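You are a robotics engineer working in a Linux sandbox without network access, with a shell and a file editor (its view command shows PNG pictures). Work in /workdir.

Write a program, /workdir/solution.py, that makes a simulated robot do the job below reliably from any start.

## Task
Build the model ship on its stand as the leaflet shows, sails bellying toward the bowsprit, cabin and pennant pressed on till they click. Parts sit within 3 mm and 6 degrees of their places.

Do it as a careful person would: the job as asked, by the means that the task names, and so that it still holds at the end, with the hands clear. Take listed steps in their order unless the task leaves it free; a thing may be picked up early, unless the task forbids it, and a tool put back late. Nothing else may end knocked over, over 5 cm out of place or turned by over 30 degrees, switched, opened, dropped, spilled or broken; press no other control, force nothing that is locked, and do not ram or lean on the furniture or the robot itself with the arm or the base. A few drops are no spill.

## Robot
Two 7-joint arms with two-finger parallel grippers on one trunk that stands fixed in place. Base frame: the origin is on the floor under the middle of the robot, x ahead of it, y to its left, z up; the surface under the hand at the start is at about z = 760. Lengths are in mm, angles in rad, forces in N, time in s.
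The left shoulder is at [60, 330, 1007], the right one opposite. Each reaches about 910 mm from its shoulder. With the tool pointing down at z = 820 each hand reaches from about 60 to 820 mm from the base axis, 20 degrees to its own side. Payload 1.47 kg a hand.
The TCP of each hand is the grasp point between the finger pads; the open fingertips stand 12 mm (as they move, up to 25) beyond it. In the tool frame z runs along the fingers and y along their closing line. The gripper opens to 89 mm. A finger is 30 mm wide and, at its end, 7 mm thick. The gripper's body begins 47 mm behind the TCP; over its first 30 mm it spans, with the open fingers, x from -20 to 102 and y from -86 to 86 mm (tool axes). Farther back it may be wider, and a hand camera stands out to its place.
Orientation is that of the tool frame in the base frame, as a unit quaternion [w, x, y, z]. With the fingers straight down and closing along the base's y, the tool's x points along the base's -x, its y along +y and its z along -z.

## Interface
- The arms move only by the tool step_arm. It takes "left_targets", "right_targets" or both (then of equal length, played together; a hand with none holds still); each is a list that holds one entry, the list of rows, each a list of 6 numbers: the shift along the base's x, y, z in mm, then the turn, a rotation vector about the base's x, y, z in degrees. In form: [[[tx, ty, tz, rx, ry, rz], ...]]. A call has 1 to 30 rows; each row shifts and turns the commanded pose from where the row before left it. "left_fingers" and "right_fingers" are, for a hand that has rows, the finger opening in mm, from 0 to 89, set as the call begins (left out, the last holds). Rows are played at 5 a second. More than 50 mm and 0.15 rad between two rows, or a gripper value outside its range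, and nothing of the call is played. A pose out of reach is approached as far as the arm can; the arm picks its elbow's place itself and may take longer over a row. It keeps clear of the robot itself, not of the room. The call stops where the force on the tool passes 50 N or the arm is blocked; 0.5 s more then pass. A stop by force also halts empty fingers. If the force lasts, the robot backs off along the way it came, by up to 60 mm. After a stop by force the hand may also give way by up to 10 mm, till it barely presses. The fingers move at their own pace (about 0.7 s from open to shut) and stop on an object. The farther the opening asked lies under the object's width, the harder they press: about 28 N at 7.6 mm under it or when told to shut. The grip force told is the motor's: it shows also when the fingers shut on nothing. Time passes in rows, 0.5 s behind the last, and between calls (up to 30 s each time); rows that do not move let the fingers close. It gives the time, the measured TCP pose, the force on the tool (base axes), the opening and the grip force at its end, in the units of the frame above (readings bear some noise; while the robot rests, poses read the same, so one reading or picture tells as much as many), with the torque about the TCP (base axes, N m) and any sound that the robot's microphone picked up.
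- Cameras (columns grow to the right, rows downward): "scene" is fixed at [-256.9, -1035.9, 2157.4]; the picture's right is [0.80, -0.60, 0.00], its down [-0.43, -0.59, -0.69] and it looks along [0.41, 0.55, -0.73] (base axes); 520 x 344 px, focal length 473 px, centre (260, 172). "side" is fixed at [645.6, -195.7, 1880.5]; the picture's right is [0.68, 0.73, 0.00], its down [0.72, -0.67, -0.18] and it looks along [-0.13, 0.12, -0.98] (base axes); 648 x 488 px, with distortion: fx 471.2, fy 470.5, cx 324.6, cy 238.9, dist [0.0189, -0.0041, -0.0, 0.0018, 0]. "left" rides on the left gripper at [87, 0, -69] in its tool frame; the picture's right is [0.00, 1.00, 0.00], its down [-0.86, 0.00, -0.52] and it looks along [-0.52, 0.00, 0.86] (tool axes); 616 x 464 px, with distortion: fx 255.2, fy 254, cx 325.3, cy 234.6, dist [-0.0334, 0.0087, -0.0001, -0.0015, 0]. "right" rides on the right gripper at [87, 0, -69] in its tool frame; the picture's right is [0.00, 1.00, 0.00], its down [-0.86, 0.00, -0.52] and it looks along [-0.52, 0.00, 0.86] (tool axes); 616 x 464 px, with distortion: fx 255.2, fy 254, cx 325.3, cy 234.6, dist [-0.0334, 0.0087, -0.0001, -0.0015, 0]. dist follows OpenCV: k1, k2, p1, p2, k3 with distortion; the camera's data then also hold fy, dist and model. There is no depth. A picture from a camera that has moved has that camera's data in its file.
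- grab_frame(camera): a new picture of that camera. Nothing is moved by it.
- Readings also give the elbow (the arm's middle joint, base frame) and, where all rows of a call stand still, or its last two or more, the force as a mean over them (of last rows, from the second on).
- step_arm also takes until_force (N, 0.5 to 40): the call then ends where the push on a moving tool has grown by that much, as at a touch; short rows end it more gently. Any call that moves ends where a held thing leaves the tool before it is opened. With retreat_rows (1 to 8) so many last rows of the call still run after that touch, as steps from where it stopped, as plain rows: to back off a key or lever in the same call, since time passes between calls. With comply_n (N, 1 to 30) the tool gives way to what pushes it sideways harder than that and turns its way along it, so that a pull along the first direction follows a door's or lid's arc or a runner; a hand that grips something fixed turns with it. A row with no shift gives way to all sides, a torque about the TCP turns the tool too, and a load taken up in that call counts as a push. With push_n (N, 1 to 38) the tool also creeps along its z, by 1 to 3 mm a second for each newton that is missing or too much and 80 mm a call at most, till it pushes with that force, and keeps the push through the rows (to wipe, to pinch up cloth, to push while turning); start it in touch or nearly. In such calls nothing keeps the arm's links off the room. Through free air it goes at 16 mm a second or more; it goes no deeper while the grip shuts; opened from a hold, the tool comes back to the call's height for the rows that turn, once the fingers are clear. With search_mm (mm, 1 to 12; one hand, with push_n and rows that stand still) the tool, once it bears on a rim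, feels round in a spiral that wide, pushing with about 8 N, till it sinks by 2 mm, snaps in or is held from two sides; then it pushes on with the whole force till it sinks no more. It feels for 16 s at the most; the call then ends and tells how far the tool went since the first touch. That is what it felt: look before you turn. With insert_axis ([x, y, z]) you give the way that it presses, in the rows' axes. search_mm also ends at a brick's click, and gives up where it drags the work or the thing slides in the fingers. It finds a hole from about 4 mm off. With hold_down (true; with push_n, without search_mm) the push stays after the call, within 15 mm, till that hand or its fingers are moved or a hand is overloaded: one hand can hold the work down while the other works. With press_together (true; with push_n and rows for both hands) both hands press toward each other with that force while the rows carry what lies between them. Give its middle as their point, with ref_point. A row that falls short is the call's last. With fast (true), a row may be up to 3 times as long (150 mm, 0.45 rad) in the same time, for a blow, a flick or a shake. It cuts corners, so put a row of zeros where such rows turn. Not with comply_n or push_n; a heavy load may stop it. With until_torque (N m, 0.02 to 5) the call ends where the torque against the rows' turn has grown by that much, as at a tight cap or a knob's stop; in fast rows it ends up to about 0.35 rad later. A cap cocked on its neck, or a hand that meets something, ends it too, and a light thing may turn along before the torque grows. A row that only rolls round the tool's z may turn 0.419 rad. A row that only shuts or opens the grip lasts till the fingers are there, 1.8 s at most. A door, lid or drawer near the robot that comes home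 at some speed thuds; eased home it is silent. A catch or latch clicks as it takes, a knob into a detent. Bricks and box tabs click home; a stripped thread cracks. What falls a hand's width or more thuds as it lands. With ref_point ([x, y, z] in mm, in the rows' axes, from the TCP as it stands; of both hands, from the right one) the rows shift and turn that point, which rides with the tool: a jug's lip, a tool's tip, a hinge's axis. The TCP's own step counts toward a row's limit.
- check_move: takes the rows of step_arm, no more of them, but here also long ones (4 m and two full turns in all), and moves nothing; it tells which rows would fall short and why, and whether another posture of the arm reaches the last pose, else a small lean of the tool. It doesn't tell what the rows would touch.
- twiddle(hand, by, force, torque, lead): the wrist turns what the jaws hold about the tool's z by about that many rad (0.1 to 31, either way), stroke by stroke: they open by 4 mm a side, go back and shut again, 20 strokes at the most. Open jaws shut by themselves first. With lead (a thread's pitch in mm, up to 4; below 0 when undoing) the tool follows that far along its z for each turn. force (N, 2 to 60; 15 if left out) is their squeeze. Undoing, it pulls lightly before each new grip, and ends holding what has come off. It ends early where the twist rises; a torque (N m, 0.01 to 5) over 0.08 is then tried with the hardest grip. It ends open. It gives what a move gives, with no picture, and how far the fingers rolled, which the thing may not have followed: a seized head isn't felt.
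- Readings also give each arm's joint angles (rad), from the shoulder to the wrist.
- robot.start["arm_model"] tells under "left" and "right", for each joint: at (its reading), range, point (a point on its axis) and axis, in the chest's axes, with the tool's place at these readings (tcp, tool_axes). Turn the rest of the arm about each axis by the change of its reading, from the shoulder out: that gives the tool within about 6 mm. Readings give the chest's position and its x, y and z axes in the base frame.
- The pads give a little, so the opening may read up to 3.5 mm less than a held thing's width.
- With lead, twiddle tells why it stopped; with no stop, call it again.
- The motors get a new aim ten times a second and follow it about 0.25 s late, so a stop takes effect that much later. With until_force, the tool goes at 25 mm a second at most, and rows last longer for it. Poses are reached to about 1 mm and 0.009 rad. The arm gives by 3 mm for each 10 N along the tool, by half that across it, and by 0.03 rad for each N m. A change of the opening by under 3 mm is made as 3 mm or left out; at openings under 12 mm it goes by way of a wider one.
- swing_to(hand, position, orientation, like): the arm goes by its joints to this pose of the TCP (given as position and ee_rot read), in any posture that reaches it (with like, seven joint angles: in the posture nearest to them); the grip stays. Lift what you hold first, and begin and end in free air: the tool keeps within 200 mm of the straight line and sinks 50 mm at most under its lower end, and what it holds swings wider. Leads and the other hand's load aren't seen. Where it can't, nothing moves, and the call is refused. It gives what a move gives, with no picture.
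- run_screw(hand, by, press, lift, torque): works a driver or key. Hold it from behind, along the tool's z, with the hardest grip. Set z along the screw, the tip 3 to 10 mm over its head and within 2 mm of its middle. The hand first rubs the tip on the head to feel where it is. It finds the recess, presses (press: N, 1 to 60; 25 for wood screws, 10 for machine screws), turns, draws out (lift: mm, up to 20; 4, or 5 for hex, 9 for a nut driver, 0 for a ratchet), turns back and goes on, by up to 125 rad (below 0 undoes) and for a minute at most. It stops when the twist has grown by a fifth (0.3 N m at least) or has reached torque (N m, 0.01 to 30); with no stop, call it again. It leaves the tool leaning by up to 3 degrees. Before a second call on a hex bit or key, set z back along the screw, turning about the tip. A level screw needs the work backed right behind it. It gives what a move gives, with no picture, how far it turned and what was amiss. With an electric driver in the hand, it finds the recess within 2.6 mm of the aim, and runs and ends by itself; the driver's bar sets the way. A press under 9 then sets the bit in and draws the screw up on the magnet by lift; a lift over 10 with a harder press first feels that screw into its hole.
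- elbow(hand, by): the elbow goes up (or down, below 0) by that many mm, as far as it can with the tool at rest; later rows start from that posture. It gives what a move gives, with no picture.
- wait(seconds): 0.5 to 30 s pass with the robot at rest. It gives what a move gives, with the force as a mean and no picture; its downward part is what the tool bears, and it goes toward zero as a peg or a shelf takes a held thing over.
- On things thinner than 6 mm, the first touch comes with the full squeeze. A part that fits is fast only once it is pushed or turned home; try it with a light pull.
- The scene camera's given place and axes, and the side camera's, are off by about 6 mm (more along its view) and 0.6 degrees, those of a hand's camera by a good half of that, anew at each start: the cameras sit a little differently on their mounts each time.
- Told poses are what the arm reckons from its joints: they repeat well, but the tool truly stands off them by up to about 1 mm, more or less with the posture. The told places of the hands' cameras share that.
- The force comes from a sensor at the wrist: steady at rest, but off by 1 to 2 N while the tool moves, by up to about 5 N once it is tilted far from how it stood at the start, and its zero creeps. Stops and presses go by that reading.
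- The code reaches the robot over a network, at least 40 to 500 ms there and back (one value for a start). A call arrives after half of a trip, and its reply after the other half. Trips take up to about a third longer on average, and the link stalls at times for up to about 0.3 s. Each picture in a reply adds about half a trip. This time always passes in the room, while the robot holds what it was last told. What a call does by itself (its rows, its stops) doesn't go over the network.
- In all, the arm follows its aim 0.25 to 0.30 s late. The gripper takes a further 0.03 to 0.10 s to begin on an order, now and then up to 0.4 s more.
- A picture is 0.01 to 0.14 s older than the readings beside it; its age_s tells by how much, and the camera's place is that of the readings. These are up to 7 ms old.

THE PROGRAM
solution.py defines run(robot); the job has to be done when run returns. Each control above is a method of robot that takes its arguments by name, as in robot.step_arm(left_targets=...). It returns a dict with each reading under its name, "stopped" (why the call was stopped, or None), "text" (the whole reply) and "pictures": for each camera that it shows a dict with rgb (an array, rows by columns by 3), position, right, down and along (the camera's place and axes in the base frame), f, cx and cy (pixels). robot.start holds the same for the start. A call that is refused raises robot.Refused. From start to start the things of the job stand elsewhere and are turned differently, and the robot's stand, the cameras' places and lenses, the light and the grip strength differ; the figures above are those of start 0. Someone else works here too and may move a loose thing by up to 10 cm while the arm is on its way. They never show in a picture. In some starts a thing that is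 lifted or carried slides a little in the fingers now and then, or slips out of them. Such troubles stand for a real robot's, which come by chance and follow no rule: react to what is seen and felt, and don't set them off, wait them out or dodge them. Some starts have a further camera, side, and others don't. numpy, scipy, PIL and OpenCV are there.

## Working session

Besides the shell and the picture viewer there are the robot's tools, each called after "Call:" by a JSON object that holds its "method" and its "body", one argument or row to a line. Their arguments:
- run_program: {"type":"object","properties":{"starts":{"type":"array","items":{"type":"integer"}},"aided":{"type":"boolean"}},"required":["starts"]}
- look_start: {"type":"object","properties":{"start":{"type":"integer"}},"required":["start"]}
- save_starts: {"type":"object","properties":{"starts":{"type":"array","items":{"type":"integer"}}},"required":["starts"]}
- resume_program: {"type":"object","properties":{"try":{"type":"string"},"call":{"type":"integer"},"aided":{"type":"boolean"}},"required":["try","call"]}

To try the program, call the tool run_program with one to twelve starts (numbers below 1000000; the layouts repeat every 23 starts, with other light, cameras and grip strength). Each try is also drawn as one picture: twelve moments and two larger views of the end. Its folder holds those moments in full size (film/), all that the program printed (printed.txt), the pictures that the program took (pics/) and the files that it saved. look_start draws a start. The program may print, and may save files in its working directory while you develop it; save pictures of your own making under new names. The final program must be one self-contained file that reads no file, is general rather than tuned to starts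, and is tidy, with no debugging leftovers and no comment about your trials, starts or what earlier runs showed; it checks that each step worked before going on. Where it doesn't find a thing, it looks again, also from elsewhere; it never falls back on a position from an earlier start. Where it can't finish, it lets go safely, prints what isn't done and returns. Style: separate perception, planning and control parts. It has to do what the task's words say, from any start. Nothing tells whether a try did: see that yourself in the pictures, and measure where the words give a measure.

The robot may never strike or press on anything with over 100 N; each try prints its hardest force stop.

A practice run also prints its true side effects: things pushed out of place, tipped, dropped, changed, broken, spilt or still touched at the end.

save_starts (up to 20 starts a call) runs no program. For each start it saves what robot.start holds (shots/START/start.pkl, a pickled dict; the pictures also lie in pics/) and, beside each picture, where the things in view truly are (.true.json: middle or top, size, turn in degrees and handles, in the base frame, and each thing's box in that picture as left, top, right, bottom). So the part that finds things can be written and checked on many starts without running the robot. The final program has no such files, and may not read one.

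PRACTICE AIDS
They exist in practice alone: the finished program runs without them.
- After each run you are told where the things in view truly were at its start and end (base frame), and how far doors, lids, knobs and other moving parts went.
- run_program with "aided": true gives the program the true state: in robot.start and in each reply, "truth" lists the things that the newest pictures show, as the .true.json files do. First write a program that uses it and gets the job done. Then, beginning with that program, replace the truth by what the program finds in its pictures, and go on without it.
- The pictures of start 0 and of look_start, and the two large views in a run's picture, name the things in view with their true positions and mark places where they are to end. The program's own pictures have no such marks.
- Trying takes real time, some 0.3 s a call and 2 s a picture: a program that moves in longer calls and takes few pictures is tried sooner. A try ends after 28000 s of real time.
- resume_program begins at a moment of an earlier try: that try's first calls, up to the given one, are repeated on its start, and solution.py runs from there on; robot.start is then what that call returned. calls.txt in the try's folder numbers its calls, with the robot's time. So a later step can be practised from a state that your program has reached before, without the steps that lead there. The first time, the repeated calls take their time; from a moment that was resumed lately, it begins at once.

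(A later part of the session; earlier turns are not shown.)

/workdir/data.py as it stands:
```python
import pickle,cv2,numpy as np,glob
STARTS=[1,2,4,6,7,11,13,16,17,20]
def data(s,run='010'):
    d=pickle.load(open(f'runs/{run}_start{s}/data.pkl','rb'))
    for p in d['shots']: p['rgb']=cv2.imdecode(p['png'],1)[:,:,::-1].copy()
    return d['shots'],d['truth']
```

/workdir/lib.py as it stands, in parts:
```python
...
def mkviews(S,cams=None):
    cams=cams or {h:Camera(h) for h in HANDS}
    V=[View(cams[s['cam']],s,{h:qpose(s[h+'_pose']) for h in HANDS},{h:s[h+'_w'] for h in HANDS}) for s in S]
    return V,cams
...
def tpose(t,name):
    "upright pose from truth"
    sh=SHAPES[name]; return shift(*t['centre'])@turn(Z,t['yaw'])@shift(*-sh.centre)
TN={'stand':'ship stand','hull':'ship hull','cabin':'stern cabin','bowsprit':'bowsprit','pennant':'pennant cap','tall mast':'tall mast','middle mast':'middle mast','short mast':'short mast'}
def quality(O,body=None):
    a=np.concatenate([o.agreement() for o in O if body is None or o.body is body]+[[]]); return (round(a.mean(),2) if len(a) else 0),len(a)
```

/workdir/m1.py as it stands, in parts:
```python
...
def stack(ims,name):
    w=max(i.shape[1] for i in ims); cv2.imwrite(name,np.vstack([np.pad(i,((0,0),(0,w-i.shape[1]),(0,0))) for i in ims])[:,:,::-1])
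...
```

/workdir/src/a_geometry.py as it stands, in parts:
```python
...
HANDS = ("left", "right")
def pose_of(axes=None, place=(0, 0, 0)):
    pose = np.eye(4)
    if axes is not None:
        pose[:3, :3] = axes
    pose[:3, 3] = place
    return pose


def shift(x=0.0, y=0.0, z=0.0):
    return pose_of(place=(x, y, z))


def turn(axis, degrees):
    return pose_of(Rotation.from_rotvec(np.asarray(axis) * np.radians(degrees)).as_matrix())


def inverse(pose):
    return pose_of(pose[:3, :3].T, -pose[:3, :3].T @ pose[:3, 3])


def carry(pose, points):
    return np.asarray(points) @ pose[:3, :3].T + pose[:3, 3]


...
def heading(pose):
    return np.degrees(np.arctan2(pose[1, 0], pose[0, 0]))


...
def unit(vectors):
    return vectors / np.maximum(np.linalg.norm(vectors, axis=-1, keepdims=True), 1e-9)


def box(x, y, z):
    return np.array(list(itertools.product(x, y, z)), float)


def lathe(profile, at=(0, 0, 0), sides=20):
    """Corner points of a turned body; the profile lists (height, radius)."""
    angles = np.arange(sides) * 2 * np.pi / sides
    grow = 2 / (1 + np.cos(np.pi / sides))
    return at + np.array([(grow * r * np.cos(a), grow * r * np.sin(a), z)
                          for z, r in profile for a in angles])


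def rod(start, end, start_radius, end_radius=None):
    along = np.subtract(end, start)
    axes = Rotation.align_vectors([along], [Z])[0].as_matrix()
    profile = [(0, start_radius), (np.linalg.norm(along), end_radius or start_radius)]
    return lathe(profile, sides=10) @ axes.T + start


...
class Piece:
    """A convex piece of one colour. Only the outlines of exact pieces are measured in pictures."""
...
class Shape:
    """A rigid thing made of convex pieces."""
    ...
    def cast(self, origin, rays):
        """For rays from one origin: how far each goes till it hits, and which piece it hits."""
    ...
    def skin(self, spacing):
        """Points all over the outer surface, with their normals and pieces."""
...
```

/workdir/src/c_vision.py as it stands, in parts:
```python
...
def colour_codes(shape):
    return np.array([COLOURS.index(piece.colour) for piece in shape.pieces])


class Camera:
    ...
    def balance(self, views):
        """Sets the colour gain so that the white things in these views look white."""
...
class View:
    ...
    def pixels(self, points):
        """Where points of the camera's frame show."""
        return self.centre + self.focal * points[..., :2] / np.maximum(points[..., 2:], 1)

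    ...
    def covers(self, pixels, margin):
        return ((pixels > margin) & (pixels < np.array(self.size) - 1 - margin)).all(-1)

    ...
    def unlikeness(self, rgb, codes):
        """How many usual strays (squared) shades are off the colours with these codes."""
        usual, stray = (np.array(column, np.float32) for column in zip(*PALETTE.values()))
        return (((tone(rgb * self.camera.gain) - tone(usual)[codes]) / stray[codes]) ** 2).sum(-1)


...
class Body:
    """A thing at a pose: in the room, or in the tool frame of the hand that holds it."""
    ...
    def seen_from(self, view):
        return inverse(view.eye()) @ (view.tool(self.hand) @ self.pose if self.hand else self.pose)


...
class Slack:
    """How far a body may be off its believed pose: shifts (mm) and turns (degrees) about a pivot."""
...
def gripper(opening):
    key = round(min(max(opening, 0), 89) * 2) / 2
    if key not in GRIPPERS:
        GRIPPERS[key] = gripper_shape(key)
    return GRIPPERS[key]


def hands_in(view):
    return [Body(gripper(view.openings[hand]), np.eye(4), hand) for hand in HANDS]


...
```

View /workdir/v/a.png

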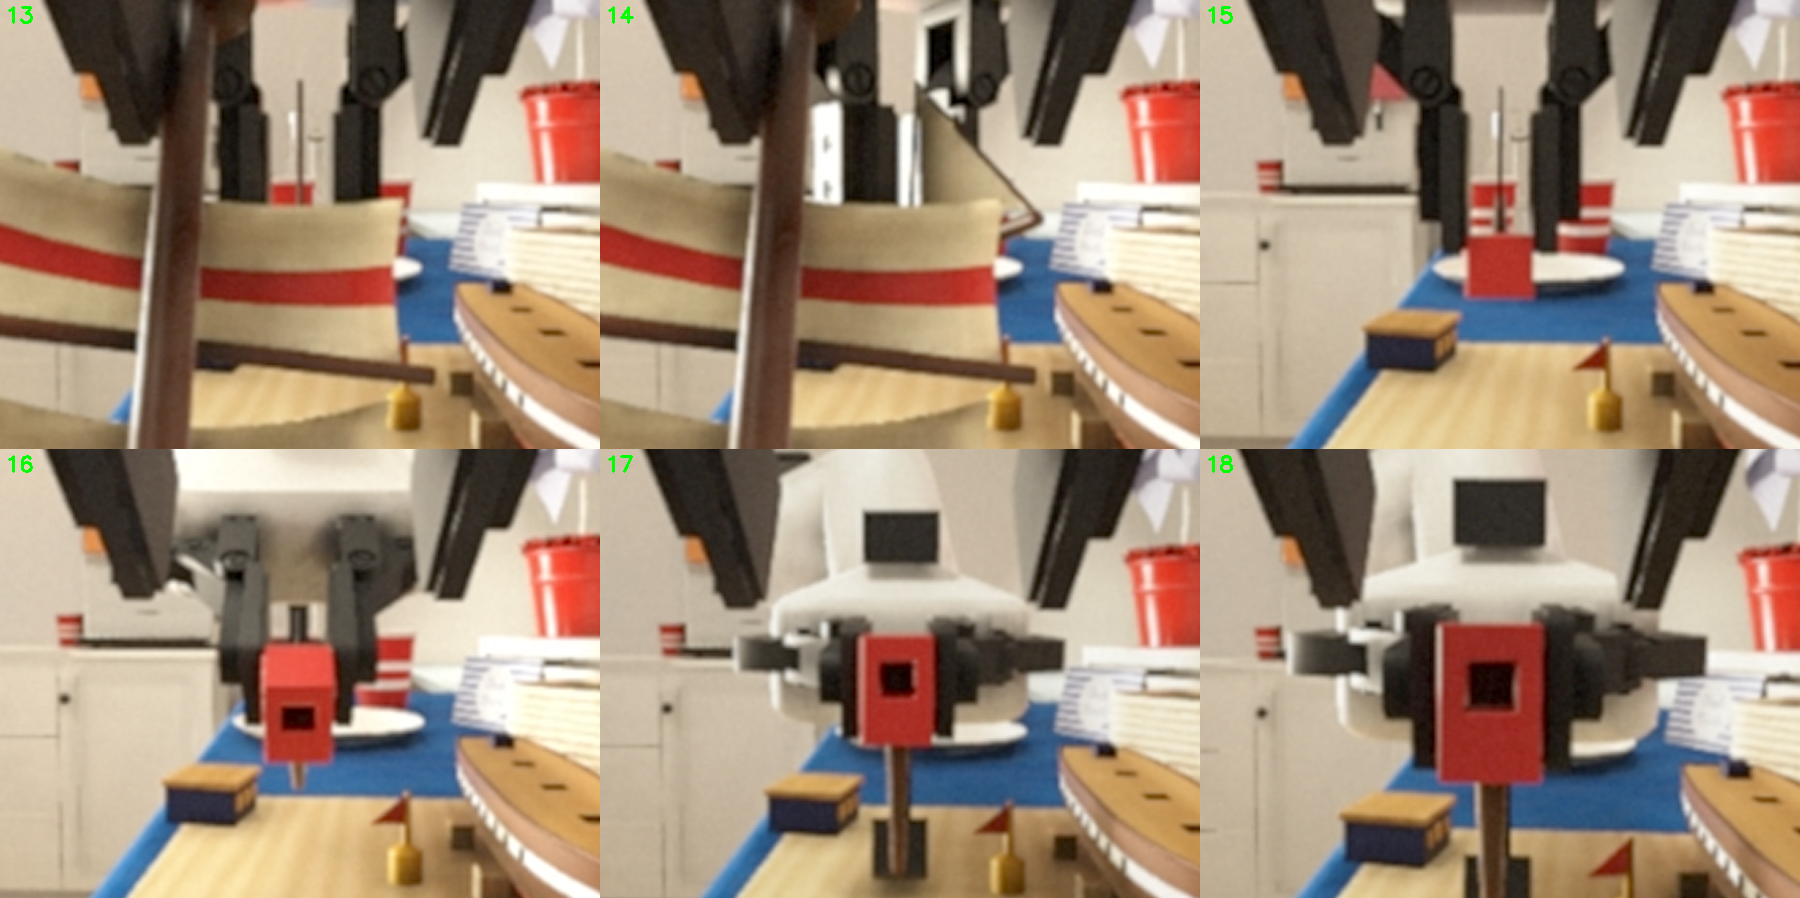

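```bash
cd /workdir && python3 - <<'EOF'
s=open('src/a_geometry.py').read()
s=s.replace('''def box(x, y, z):
    return np.array(list(itertools.product(x, y, z)), float)
''','''def box(*spans):
    """Corner points of a box; each span is its limits, or half its size about zero."""
    return np.array(list(itertools.product(*[(-s, s) if np.isscalar(s) else s for s in spans])), float)
''')
open('src/a_geometry.py','w').write(s)
EOF
cat > src/b_shapes.py <<'EOF'


# ======================================================================================
# The shapes of the things
# ======================================================================================

TABLE = 760.0
BOARD = TABLE + 9
KEEL = 35.00
DECK = 45.00
BRACE = -22.00
STUDS = {"cabin": -94.00, "bowsprit": 92.00}
MAST_HOLES = {"tall mast": 2.50, "middle mast": 51.50, "short mast": -46.00}
MAST_HEIGHTS = {"tall mast": 185.00, "middle mast": 150.00, "short mast": 115.00}
# Each sail: height and half length of its yard, height and half width of its foot.
SAILS = {"tall mast": [(76.00, 39.00, 39, 43), (116.00, 32.50, 79, 35), (155.00, 26.00, 119, 28)],
         "middle mast": [(79.00, 38.00, 37, 40), (123.00, 30.00, 83, 33)],
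         "short mast": [(88.00, 35.00, 37, 38)]}
# Half the hull's beam at the deck, from stern to bow.
DECK_LINE = np.array([(-125, 19.50), (-100, 23.00), (-70, 26.00), (-40, 27.30), (0, 27.70), (30, 27.40),
                      (50, 26.30), (70, 23.00), (90, 17.70), (110, 8.80), (125, 0.50)])


def post(half, base, tip, chamfer):
    """A square post with a chamfered tip."""
    shoulder = tip - np.sign(tip - base) * chamfer
    return np.vstack([box(half, half, (base, shoulder)), box(half - chamfer, half - chamfer, (tip,))])


def sheet(corners, half):
    return np.vstack([np.add(corners, half * Y), np.add(corners, -half * Y)])


def stand_shape():
    slab = 18.00
    pieces = [Piece("white", box(100.00, 42.50, (0, slab)), name="slab"),
              Piece("brass", box(40, (-42.9, -42), (3, 15)), False, "plate")]
    for x, radius in ((-45.00, 3.00), (40.00, 4.25)):
        foot, waist, flange, top = 11.00, (26.00, 6.75), 11.00, 49.00
        for name, profile in (("foot", [(slab, foot), (20.00, foot), waist]),
                              ("flange", [waist, (33.00, flange), (KEEL, flange)]),
                              ("pin", [(KEEL, radius), (top - 2, radius), (top, radius - 1.5)])):
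            pieces.append(Piece("brass", lathe(profile, (x, 0, 0)), name=name))
    return Shape(pieces)


def hull_ring(z, inset=0.0):
    """The hull's outline at a height."""
    length = np.interp(z, (0, 11, 26, 45), (0.81, 0.89, 0.96, 1))
    beam = np.interp(z, (0, 11, 26, 34, 45), (0.4, 0.72, 0.94, 0.99, 1))
    x, y = (DECK_LINE * (length, beam)).T
    x, y = np.clip(x, x[0] + inset, x[-1] - 2 * inset), np.maximum(y - inset * np.hypot(1, np.gradient(y, x)), 0)
    return np.c_[np.r_[x, x], np.r_[y, -y], np.full(2 * len(x), z)]


def hull_shape():
    bands = (("red", 0, 11), ("brown", 11, 26), ("white", 26, 34), ("brown", 34, DECK))
    pieces = [Piece(colour, np.vstack([hull_ring(low), hull_ring(high)]), False, "side") for colour, low, high in bands]
    deck = hull_ring(DECK, 1.30)
    pieces.append(Piece("deck", np.vstack([deck - 0.1 * Z, deck + 0.02 * Z]), name="deck"))
    hole = 5.30
    pieces += [Piece("black", box(hole, hole, 0.05) + (x, 0, DECK), name="hole") for x in MAST_HOLES.values()]
    pieces += [Piece("navy", post(6.00, 0, 8.00, 1.00) + (STUDS["cabin"], 0, DECK), name="stud"),
               Piece("red", post(4.50, 0, 9.00, 1.00) + (STUDS["bowsprit"], 0, DECK), name="stud")]
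    return Shape(pieces)


def cabin_shape():
    eaves, wall, pitch = 23.00, 20.00, 12.00
    pieces = [Piece("navy", box(21.00, wall, (0, eaves)), name="walls"),
              Piece("deck", box(24.00, 23.00, (eaves, 26.00)), name="roof"),
              Piece("black", box(6, 6, 0.05), False, "socket")]
    window = box(3.50, wall + 0.2, (10.00, 18.00))
    return Shape(pieces + [Piece("yellow", window + place * pitch * X, name="window") for place in (-1, 0, 1)])


def bowsprit_shape():
    spar_end, head, stay_end = (61.00, 0, 30.00), (14.00, 0, 60.00), (59.00, 0, 31.00)
    return Shape([Piece("red", box((-11, 17.00), 9.00, (0, 17.00)), name="block"),
                  Piece("brown", rod((12, 0, 12.00), spar_end, 3.00, 2.00), name="spar"),
                  Piece("brown", rod((8.00, 0, 16), head, 0.80), name="staff"),
                  Piece("brown", rod(stay_end, head, 0.80), name="stay"),
                  Piece("cream", sheet([(58, 0, 31), (15, 0, 58), (18, 0, 18)], 0.4), False, "jib")])


def pennant_shape():
    cap, staff, neck = 7.50, 1.75, 18.00
    return Shape([Piece("yellow", lathe([(0, cap), (15.00, cap), (neck, staff)]), name="cap"),
                  Piece("yellow", lathe([(neck - 1, staff), (40.00, staff)], sides=10), name="staff"),
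                  Piece("red", sheet([(1, 0, 26.00), (1, 0, 38.00), (28.50, 0, 32.00)], 0.30), name="flag")])


def sail_band(sail, upper, lower):
    """The part of a sail between two shares of its drop."""
    top, top_half, foot, foot_half = sail
    across, drop = (grid.ravel() for grid in np.meshgrid(np.linspace(-1, 1, 5), (upper, lower)))
    belly = 5 + (3 + 11 * (1 - across ** 2)) * np.sin(2.2 * drop)
    width = across * (0.9 * top_half + drop * (foot_half - 0.9 * top_half))
    return np.c_[belly, width, top - 1.5 + drop * (foot + 4 * (1 - across ** 2) - top + 1.5)]


def mast_shape(name):
    top, knob, collar = MAST_HEIGHTS[name], 7.60, 10.50
    knob_profile = [(top - 23.00, 3.50), (top - 19.00, knob), (top - 1, knob), (top, knob - 0.8)]
    pieces = [Piece("tan", post(5.00, 0, -15.00, 1.50), name="peg"),
              Piece("brown", lathe([(0, collar), (3.00, collar), (6.00, 5)]), name="collar"),
              Piece("brown", lathe([(5, 3.90), (top - 21, 3.30)]), name="shaft"),
              Piece("white" if name == "tall mast" else "tan", lathe(knob_profile), name="knob")]
    if name == "tall mast":
        pin, tip = 2.75, top + 10.00
        pieces.append(Piece("brass", lathe([(top, pin), (tip - 1.5, pin), (tip, pin - 1)], sides=12), name="pin"))
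    braced = turn(Z, BRACE)
    for sail in SAILS[name]:
        middle, half = np.array([4.50, 0, sail[0]]), sail[1] * Y
        pieces.append(Piece("brown", carry(braced, rod(middle - half, middle + half, 1.35)), name="yard"))
        for colour, upper, lower in (("cream", 0, 0.4), ("red", 0.4, 0.65), ("cream", 0.65, 1)):
            pieces.append(Piece(colour, carry(braced, sail_band(sail, upper, lower)), False, "sail"))
    return Shape(pieces)


def board_shape():
    return Shape([Piece("wood", box(155.00, 120.00, (0, BOARD - TABLE)), name="board")])


def fingertip(opening):
    """How far the fingertips stand beyond the TCP."""
    return np.sqrt(52 ** 2 - ((opening - 21) / 2) ** 2) - 27.00


def gripper_shape(opening):
    tip, half = fingertip(opening), opening / 2 + 0.01
    pieces = [Piece("white", np.vstack([box((-22, 28), 51, (-47,)), box(37, 51, (-80, -150))]), False, "body"),
              Piece("black", box((-55, -30), 17, (-112, -78)), False, "plug"),
              Piece("black", np.vstack([box((73, 106), 15, (-95, -66)), box((37,), 15, (-125, -105))]), False, "camera"),
              Piece("white", lathe([(-285, 40), (-150, 40)], sides=8), False, "wrist")]
    pad = np.vstack([box(15.00, (half, half + 7.00), (tip - 39, tip - 2.00)), box(13.00, (half, half + 6.00), (tip,))])
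    back = box(10, (half + 6, half + 13), (tip - 45, tip - 11))
    knuckle = box(10, (half + 4, half + 20), (tip - 56, tip - 40))
    link = np.vstack([box(8, (half + 4, half + 20), (tip - 45,)), box(8, (10, 52 + 0.37 * opening), (-65, -42))])
    for side in (-1, 1):
        pieces += [Piece("black", points * (1, side, 1), name == "pad", name)
                   for name, points in (("pad", pad), ("back", back), ("knuckle", knuckle), ("link", link))]
    return Shape(pieces)


SHAPES = {"stand": stand_shape(), "hull": hull_shape(), "cabin": cabin_shape(), "bowsprit": bowsprit_shape(),
          "pennant": pennant_shape(), "board": board_shape(), **{name: mast_shape(name) for name in MAST_HOLES}}
EOF
cat > src/c_vision2.py <<'EOF'


def colour_evidence(view, known):
    """For each pixel of the halved picture and each colour: how much it speaks for that colour.

    Pixels that the hands or known things fill speak for nothing.
    """
    levels = np.arange(4, 256, 8, dtype=np.float32)
    shades = np.stack(np.meshgrid(levels, levels, levels, indexing="ij"), -1)[..., None, :]
    likeness = (1 + view.unlikeness(shades, np.arange(UNKNOWN)) / 8) ** -4
    ground = np.isin(COLOURS, ("wood", "cloth", "white"))
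    rivals = (likeness * ground).sum(-1, keepdims=True) - likeness * ground + 0.02
    table = (likeness / (likeness + rivals)).astype(np.float32)
    evidence = table[tuple(np.moveaxis(view.image.astype(np.uint8) // 8, -1, 0))] - 0.3
    filled = np.zeros(view.image.shape[:2], np.uint8)
    for body in known + hands_in(view):
        for piece in body.shape.pieces:
            points = carry(body.seen_from(view), piece.points)
            if points[:, 2].min() > 10:
                cv2.fillConvexPoly(filled, cv2.convexHull(view.pixels(points).round().astype(np.int32)), 1)
    evidence[filled > 0] = -0.1
    half = (view.size[0] // 2, view.size[1] // 2)
    return np.dstack([cv2.resize(layer, half, interpolation=cv2.INTER_AREA) for layer in np.moveaxis(evidence, -1, 0)])


class Probes:
    """Points on a shape, spread evenly over its colours, at which pictures are asked for those colours."""

    def __init__(self, shape, count=120):
        points, normals, pieces = shape.skin(shape.radius / 40)
        codes = colour_codes(shape)[pieces]
        weight = np.bincount(codes)[codes] ** -0.6
        chosen = np.random.default_rng(0).choice(len(points), count, replace=False, p=weight / weight.sum())
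        self.points, self.normals, self.codes = points[chosen], normals[chosen], codes[chosen]
        self.ways = unit(np.array([way for way in itertools.product((-1, 0, 1), repeat=3) if any(way)], float))
        self.shown = np.array([shape.cast(shape.centre + 400 * way, self.points - shape.centre - 400 * way)[0] > 0.995
                               for way in self.ways]) & (self.ways @ self.normals.T > 0.15)

    def score(self, axes, places, views, maps, count):
        total = np.zeros(len(axes))
        points, codes = self.points[:count].T.astype(np.float32), self.codes[:count]
        for view, evidence in zip(views, maps):
            room = inverse(view.eye())
            turned, origins = room[:3, :3] @ axes, carry(room, places)
            here = np.flatnonzero((origins[:, 2] > 30) & view.covers(view.pixels(origins), -100))
            turned, origins = turned[here].astype(np.float32), origins[here].astype(np.float32)
            near = (turned.reshape(-1, 3) @ points).reshape(len(here), 3, count) + origins[..., None]
            scale = np.float32(view.focal / 2) / np.maximum(near[:, 2], 1)
            column, row = ((near[:, k] * scale + np.float32(view.centre[k] / 2 + 0.25)).astype(np.int32) for k in (0, 1))
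            height, width = evidence.shape[:2]
            shown = self.shown[(-np.einsum("nij,ni->nj", turned, origins) @ self.ways.T).argmax(1), :count]
            inside = (column >= 0) & (column < width) & (row >= 0) & (row < height)
            found = evidence[row.clip(0, height - 1), column.clip(0, width - 1), codes]
            total[here] += (found * (shown & inside)).sum(1) / (shown.sum(1) + 0.1 * count)
        return total


def random_attitudes(random, count, rest, wobble):
    """Orientations near a resting one, at any heading; wobble is how far they stray (degrees)."""
    spin = Rotation.from_rotvec(np.outer(random.uniform(-np.pi, np.pi, count), Z))
    stray = Rotation.from_rotvec(random.normal(size=(count, 3)) * np.radians(wobble) * (1, 1, 0))
    return (spin * stray).as_matrix() @ rest[:3, :3]


def distinct(axes, places, scores, count, apart=10.0):
    """The indices of the best poses that differ from each other."""
    chosen = []
    for index in np.argsort(-scores)[:600]:
        same = ((np.linalg.norm(places[chosen] - places[index], axis=1) < apart)
                & ((axes[chosen] * axes[index]).sum((1, 2)) > 2.8))
        if not same.any() and len(chosen) < count:
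            chosen.append(index)
    return chosen


@dataclass
class Habit:
    """How a thing tends to lie about: its telling colours, its resting attitudes, each with
    its wobble (degrees), and the heights of its lowest point."""
    colours: tuple
    rests: list
    heights: tuple = (TABLE - 1, BOARD + 3)


def search(views, name, habit, region, known=(), tries=30000, count=4):
    """The poses at which a thing's colours suit the views best. region tells which places may be."""
    shape, random = SHAPES[name], np.random.default_rng(1)
    probes = Probes(shape)
    sharp = [colour_evidence(view, list(known)) for view in views]
    soft = [cv2.GaussianBlur(cv2.dilate(evidence, np.ones((3, 3))), (0, 0), 1) for evidence in sharp]
    rim = shape.corners[ConvexHull(shape.corners).vertices]
    all_axes, all_places = [], []
    share = tries // (len(views) * len(habit.colours) * len(habit.rests))
    for (view, evidence), colour in itertools.product(zip(views, sharp), habit.colours):
        eye, code = view.eye(), COLOURS.index(colour)
        rows, columns = np.nonzero(evidence[..., code] > 0.2)
        rays = view.rays(2.0 * np.c_[columns, rows] + 0.5) @ eye[:3, :3].T
        down = rays[:, 2] < -0.2
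        rays = rays[down][region(eye[:3, 3] + rays[down] * (BOARD + 20 - eye[2, 3]) / rays[down, 2:])]
        for rest, wobble in habit.rests if len(rays) else ():
            axes = random_attitudes(random, share, rest, wobble)
            arm = np.einsum("nij,nj->ni", axes, random.choice(probes.points[probes.codes == code], share))
            height = random.uniform(*habit.heights, share) - (axes[:, 2] @ rim.T).min(1) + arm[:, 2]
            ray = random.choice(rays, share)
            all_axes.append(axes)
            all_places.append(eye[:3, 3] + ray * ((height - eye[2, 3]) / ray[:, 2])[:, None] - arm)
    if not all_axes:
        return []
    axes, places = np.vstack(all_axes), np.vstack(all_places)
    chosen = distinct(axes, places + axes @ shape.centre, probes.score(axes, places, views, soft, 50), 30)
    axes, places = axes[chosen], places[chosen]
    tilt = min(1.0, max(wobble for _, wobble in habit.rests) / 5)
    for size in (6, 5, 4, 3, 3, 2.5, 2, 1.5, 1.5, 1):
        jitter = random.normal(size=(len(axes), 60, 6)) * size * random.uniform(0, 1, (len(axes), 60, 1))
        jitter[:, 0] = 0
        spin = jitter[..., 3:] * (tilt, tilt, 1) / np.minimum(shape.radius, 40)
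        new_axes = Rotation.from_rotvec(spin.reshape(-1, 3)).as_matrix() @ np.repeat(axes, 60, 0)
        middles = (places + axes @ shape.centre)[:, None] + jitter[..., :3]
        new_places = middles.reshape(-1, 3) - new_axes @ shape.centre
        lowest = new_places[:, 2] + (new_axes[:, 2] @ rim.T).min(1)
        new_places[:, 2] += lowest.clip(*habit.heights) - lowest
        scores = probes.score(new_axes, new_places, views, soft if size > 3 else sharp, len(probes.points))
        best = scores.reshape(-1, 60).argmax(1) + 60 * np.arange(len(axes))
        axes, places, scores = new_axes[best], new_places[best], scores[best]
    middles = places + axes @ shape.centre
    return [(pose_of(axes[i], places[i]), scores[i])
            for i in distinct(axes, middles, scores, count) if region(middles[i:i + 1])[0]]


UPRIGHT = np.eye(4)
SAILS_DOWN = turn(Y, 90) @ turn(Z, -BRACE)
ON_ITS_SIDE = [(turn(Y, 90) @ turn(Z, spin), 12) for spin in (-90, 90, 180)]
HABITS = {"board": Habit(("wood",), [(UPRIGHT, 0)], (TABLE, TABLE)),
          "stand": Habit(("brass",), [(UPRIGHT, 0)], (TABLE, TABLE)),
          "hull": Habit(("deck",), [(UPRIGHT, 0)], (BOARD + 2, BOARD + 2)),
          "cabin": Habit(("deck", "navy"), [(UPRIGHT, 6)]),
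          "bowsprit": Habit(("red",), [(UPRIGHT, 4)]),
          "pennant": Habit(("yellow", "red"), [(UPRIGHT, 0), (UPRIGHT, 4)] + ON_ITS_SIDE),
          **{name: Habit(("brown",), [(SAILS_DOWN, 12)], (TABLE - 6, BOARD + 20)) for name in MAST_HOLES}}
EOF
cat > t3.py <<'EOF'
from lib import *
from data import *
import sys
def region(p): return (p[:,0]>330)&(p[:,0]<850)&(abs(p[:,1])<750)
for s in map(int,sys.argv[1:]):
    S,T=data(s); V,C=mkviews(S)
    for h in HANDS: C[h].balance([v for v,x in zip(V,S) if v.hand==h and x['tag']=='survey'])
    SV=[v for v,x in zip(V,S) if x['tag']=='survey']; known=[]; out={}
    for n in('stand','hull','tall mast','middle mast','short mast','cabin','bowsprit','pennant'):
        t0=time.time(); c=search(SV,n,HABITS[n],region,known); t1=time.time(); res=[]
        for P,sc in c:
            b=Body(SHAPES[n],P); up=n in('stand','hull')
            vs=[v for v in SV if v.covers(v.pixels(carry(b.seen_from(v),b.shape.centre)),0)]
            O=fit(vs,{b:Slack((6,6,1 if up else 6),(0.2,0.2,6) if up else 10)},known,spans=(6,4,3,2))
            q=quality(O); res.append((q[0]*q[1]**0.3,b,sc,q))
        res.sort(key=lambda r:-r[0]); known.append(res[0][1]); out[n]=res[0][1].pose
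        tc=np.array(T[TN[n]]['centre'])
        def cen(b): w=carry(b.pose,b.shape.corners); return (w.min(0)+w.max(0))/2 if 'mast' in n else carry(b.pose,b.shape.centre)
        print(s,n[:6],'%.1f+%.1fs'%(t1-t0,time.time()-t1),' | '.join('d%.0f s%.2f q%.2f'%(np.linalg.norm(cen(b)-tc),sc,q[0]) for _,b,sc,q in res),'yaw %.0f/%.0f'%(heading(res[0][1].pose),T[TN[n]]['yaw']))
    pickle.dump(out,open(f'v/poses{s}.pkl','wb'))
EOF
export OMP_NUM_THREADS=1 OPENBLAS_NUM_THREADS=1; (python3 t3.py 2 13 > v/o1.txt 2>&1 &  python3 t3.py 16 6 > v/o2.txt 2>&1; wait); cat v/o1.txt v/o2.txt
```

```text
2 stand 0.9+0.3s d3 s2.33 q0.48 | d9 s2.31 q0.40 | d196 s1.78 q0.37 | d191 s1.78 q0.20 yaw -4/176
2 hull 0.7+0.3s d8 s0.30 q0.44 | d37 s0.06 q0.29 | d53 s-0.06 q0.18 | d401 s-0.03 q0.19 yaw -92/-92
2 tall m 0.7+0.3s d151 s0.66 q0.13 | d160 s0.54 q0.11 | d609 s0.56 q0.05 | d551 s0.53 q0.04 yaw -120/35
2 middle 0.7+0.2s d9 s0.53 q0.46 | d140 s0.59 q0.39 | d126 s0.58 q0.33 | d15 s0.49 q0.26 yaw -163/-121
2 short  0.6+0.3s d474 s0.64 q0.07 | d474 s0.67 q0.07 | d478 s0.61 q0.06 | d459 s0.67 q0.05 yaw -55/-79
2 cabin 0.7+0.3s d596 s0.46 q0.22 | d631 s0.51 q0.21 | d609 s0.45 q0.19 | d620 s0.51 q0.19 yaw -31/91
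2 bowspr 0.6+0.1s d8 s0.71 q0.50 | d564 s0.48 q0.33 | d562 s0.42 q0.24 | d541 s0.36 q0.17 yaw 118/116
2 pennan 0.6+0.1s d605 s0.42 q0.25 | d637 s0.44 q0.22 | d597 s0.49 q0.23 | d606 s0.44 q0.20 yaw 60/124
13 stand 0.7+0.3s d3 s2.30 q0.60 | d6 s1.77 q0.46 | d182 s1.75 q0.15 yaw -173/-173
13 hull 0.6+0.2s d1 s0.72 q0.57 | d40 s0.52 q0.37 | d6 s0.47 q0.31 | d27 s0.46 q0.26 yaw -90/-90
13 tall m 0.7+0.4s d217 s0.48 q0.18 | d205 s0.48 q0.15 | d192 s0.51 q0.14 | d131 s0.49 q0.09 yaw 43/89
13 middle 0.7+0.3s d208 s0.86 q0.35 | d221 s0.84 q0.23 | d214 s0.59 q0.20 | d246 s0.62 q0.09 yaw -154/126
13 short  0.7+0.3s d242 s0.72 q0.41 | d253 s0.64 q0.36 | d266 s0.79 q0.33 | d239 s0.55 q0.23 yaw 136/-138
13 cabin 0.7+0.3s d583 s0.83 q0.21 | d597 s0.79 q0.21 | d599 s0.76 q0.20 | d596 s0.89 q0.20 yaw -30/113
13 bowspr 0.6+0.3s d647 s0.14 q0.27 | d537 s0.11 q0.22 | d536 s0.27 q0.19 | d532 s0.11 q0.15 yaw 138/123
13 pennan 0.6+0.1s d2 s1.22 q0.59 | d20 s0.92 q0.37 | d10 s0.77 q0.32 | d8 s0.90 q0.28 yaw 68/65
16 stand 0.8+0.3s d3 s2.18 q0.69 | d3 s2.19 q0.55 | d224 s1.59 q0.32 | d249 s1.61 q0.10 yaw -151/-151
16 hull 0.6+0.2s d2 s1.07 q0.52 | d5 s0.82 q0.43 | d37 s0.82 q0.37 | d7 s0.77 q0.32 yaw -90/-90
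16 tall m 0.6+0.3s d218 s0.66 q0.18 | d212 s0.71 q0.15 | d205 s0.68 q0.11 | d199 s0.60 q0.06 yaw -24/122
16 middle 0.6+0.2s d199 s0.65 q0.45 | d219 s0.54 q0.24 | d181 s0.44 q0.11 | d162 s0.52 q0.09 yaw 130/172
16 short  0.6+0.3s d14 s0.44 q0.17 | d56 s0.38 q0.11 | d29 s0.40 q0.10 | d88 s0.39 q0.08 yaw 155/121
16 cabin 0.6+0.1s d5 s0.67 q0.51 | d9 s0.71 q0.39 | d10 s0.69 q0.23 | d13 s0.68 q0.13 yaw 72/-123
16 bowspr 0.7+0.3s d489 s0.78 q0.14 | d505 s0.82 q0.14 | d503 s0.70 q0.11 | d510 s0.68 q0.06 yaw 90/57
16 pennan 0.6+0.2s d1 s0.42 q0.40 | d582 s0.36 q0.17 | d582 s0.44 q0.17 | d80 s0.37 q0.07 yaw -136/-88
6 stand 0.7+0.3s d1 s2.73 q0.72 | d2 s2.36 q0.61 | d214 s1.97 q0.16 | d194 s1.72 q0.15 yaw -19/-19
6 hull 0.7+0.3s d6 s0.91 q0.45 | d42 s0.51 q0.29 | d9 s0.62 q0.26 | d40 s0.52 q0.25 yaw -94/-95
6 tall m 0.6+0.3s d7 s1.05 q0.72 | d12 s0.91 q0.64 | d16 s0.67 q0.49 | d56 s0.58 q0.41 yaw 20/25
6 middle 0.6+0.2s d8 s1.28 q0.62 | d23 s0.61 q0.29 | d24 s0.86 q0.28 | d26 s0.61 q0.20 yaw 22/27
6 short  0.6+0.3s d358 s0.54 q0.28 | d355 s0.64 q0.26 | d371 s0.64 q0.25 | d352 s0.58 q0.25 yaw 170/-8
6 cabin 0.7+0.3s d599 s1.09 q0.33 | d614 s1.04 q0.30 | d549 s0.99 q0.25 | d560 s1.03 q0.14 yaw -27/123
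6 bowspr 0.7+0.3s d2 s1.63 q0.49 | d268 s0.71 q0.21 | d275 s0.38 q0.20 | d269 s0.36 q0.16 yaw 167/166
6 pennan 0.6+0.2s d5 s0.96 q0.53 | d22 s0.77 q0.36 | d629 s0.93 q0.27 | d527 s0.77 q0.08 yaw 40/35
```

```bash
cd /workdir && python3 - <<'EOF'
s=open('src/c_vision2.py').read()
s=s.replace('''def search(views, name, habit, region, known=(), tries=30000, count=4):
    """The poses at which a thing's colours suit the views best. region tells which places may be."""''','''def within(points, region, margin=0.0):
    return ((points[..., :2] > np.subtract(region[0], margin)) & (points[..., :2] < np.add(region[1], margin))).all(-1)


def search(views, name, habit, region, known=(), tries=30000, count=4):
    """The poses at which a thing's colours suit the views best; region is two corners about its middle."""''')
s=s.replace("rays = rays[down][region(eye[:3, 3] + rays[down] * (BOARD + 20 - eye[2, 3]) / rays[down, 2:])]","ground = eye[:3, 3] + rays[down] * (BOARD + 20 - eye[2, 3]) / rays[down, 2:]\n        rays = rays[down][within(ground, region, shape.radius)]")
s=s.replace('''    if not all_axes:
        return []
    axes, places = np.vstack(all_axes), np.vstack(all_places)
''','''    axes, places = np.vstack(all_axes), np.vstack(all_places)
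    allowed = within(places + axes @ shape.centre, region)
    if not allowed.any():
        return []
    axes, places = axes[allowed], places[allowed]
''').replace("all_axes, all_places = [], []","all_axes, all_places = [np.zeros((0, 3, 3))], [np.zeros((0, 3))]")
s=s.replace("if region(middles[i:i + 1])[0]]","if within(middles[i], region, 10)]")
open('src/c_vision2.py','w').write(s)
EOF
cat > label.py <<'EOF'
from lib import *
from data import *
import sys
def sees(v,b): 
    p=carry(b.seen_from(v),b.shape.centre); return p[2]>30 and v.covers(v.pixels(p),-20) and p[2]<520
for s in map(int,sys.argv[1:]):
    S,T=data(s); V,C=mkviews(S)
    for h in HANDS: C[h].balance([v for v,x in zip(V,S) if v.hand==h and x['tag']=='survey'])
    B={}; mov={}
    for n in('stand','hull','cabin','bowsprit','pennant'):
        t=T[TN[n]]
        if t['tilt']<2: B[n]=Body(SHAPES[n],tpose(t,n)); mov[B[n]]=Slack((0.5,0.5,0.5),(0.1,0.1,1))
    for k in 'AB':
        t=T['board'+k]; B[k]=Body(SHAPES['board'],shift(*t['centre'][:2],TABLE)@turn(Z,t['yaw'])); mov[B[k]]=Slack((.5,.5,0.1),(0.05,0.05,.5))
    import lib
    keep=gripper(89).exact.copy()
    for w in (88,88.5,89): gripper(w).exact[:]=False
    fit(V,mov,calibrate=True,spans=(9,6,4,3,2))
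    line=''
    for n in('tall mast','middle mast','short mast','cabin','pennant'):
        if n in B: continue
        tc=np.array(T[TN[n]]['centre']); probe=Body(SHAPES[n],shift(*(tc-SHAPES[n].centre)))
        vs=[v for v in V if sees(v,probe)]; known=[b for k,b in B.items() if k not in 'AB']; res=[]
        for P,sc in search(vs,n,HABITS[n],(tc[:2]-14,tc[:2]+14),known,tries=400000,count=6):
            b=Body(SHAPES[n],P); O=fit(vs,{b:Slack(6,10)},known,spans=(8,6,4,3,2,2)); q=quality(O); res.append((q[0]*q[1]**0.3,b,sc,q))
        res.sort(key=lambda r:-r[0]); B[n]=res[0][1]; line+=' %s %.2f/%.2f'%(n[:3],res[0][3][0],res[1][3][0] if len(res)>1 else 0)
    print(s,line,*[C[h].error*[1,1,1,100,100,100] for h in HANDS])
    pickle.dump(dict(poses={n:b.pose for n,b in B.items()},err={h:C[h].error for h in HANDS}),open(f'v/label{s}.pkl','wb'))
EOF
export OMP_NUM_THREADS=1 OPENBLAS_NUM_THREADS=1; (python3 label.py 1 2 4 6 7 > v/o1.txt 2>&1 &  python3 label.py 11 13 16 17 20 > v/o2.txt 2>&1; wait); cat v/o1.txt v/o2.txt
```

```text
1  tal 0.66/0.65 mid 0.63/0.57 sho 0.69/0.41 [-3.33  3.18 -4.91  0.43  0.14 -0.36] [-3.84 -2.44  1.11  0.06  0.29  0.7 ]
2  tal 0.70/0.70 mid 0.64/0.42 sho 0.81/0.48 [ 1.9   1.03  3.02 -0.73  0.85 -0.17] [ 0.46  3.74 -4.71 -0.46 -0.51 -0.08]
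4  tal 0.70/0.69 mid 0.68/0.49 sho 0.69/0.36 pen 0.48/0.31 [ 0.54 -2.41 -9.19 -0.68  0.62  0.65] [ 3.93  2.12  4.24 -0.75  1.23 -0.06]
6  tal 0.72/0.48 mid 0.72/0.72 sho 0.63/0.22 [ 0.36  3.71 -4.26 -0.33 -0.29  0.39] [-0.98  0.19  1.68 -0.47  0.01  0.05]
7  tal 0.67/0.67 mid 0.76/0.76 sho 0.70/0.41 cab 0.60/0.60 [0.55 0.84 0.87 0.05 0.62 0.14] [-5.48  3.86  5.81 -0.66 -0.46 -0.41]
11  tal 0.68/0.44 mid 0.75/0.74 sho 0.78/0.42 cab 0.35/0.34 pen 0.51/0.23 [ 0.33 -3.5  -1.45  0.35 -0.22 -0.47] [-1.34  1.11 -3.8  -0.35 -0.45 -0.23]
13  tal 0.45/0.36 mid 0.70/0.52 sho 0.78/0.78 [-1.01 -0.86 -3.05 -0.16  0.28  0.37] [-0.76  1.01  3.57  0.91  0.67  0.23]
16  tal 0.54/0.38 mid 0.57/0.27 sho 0.56/0.47 cab 0.64/0.64 pen 0.49/0.44 [ 0.02  1.06 -3.5   0.44 -0.07  0.31] [-1.95  0.79  4.48  0.07  0.02  0.54]
17  tal 0.55/0.55 mid 0.72/0.34 sho 0.74/0.46 pen 0.59/0.59 [-0.99  1.25  6.41 -0.65  0.44  0.14] [ 2.43 -0.75 -0.94 -0.97  0.04  0.11]
20  tal 0.41/0.29 mid 0.65/0.40 sho 0.45/0.11 [ 2.31  0.4  -0.4  -0.51 -0.2   0.5 ] [ 0.53  0.26  3.71 -0.3   0.27 -0.38]
```

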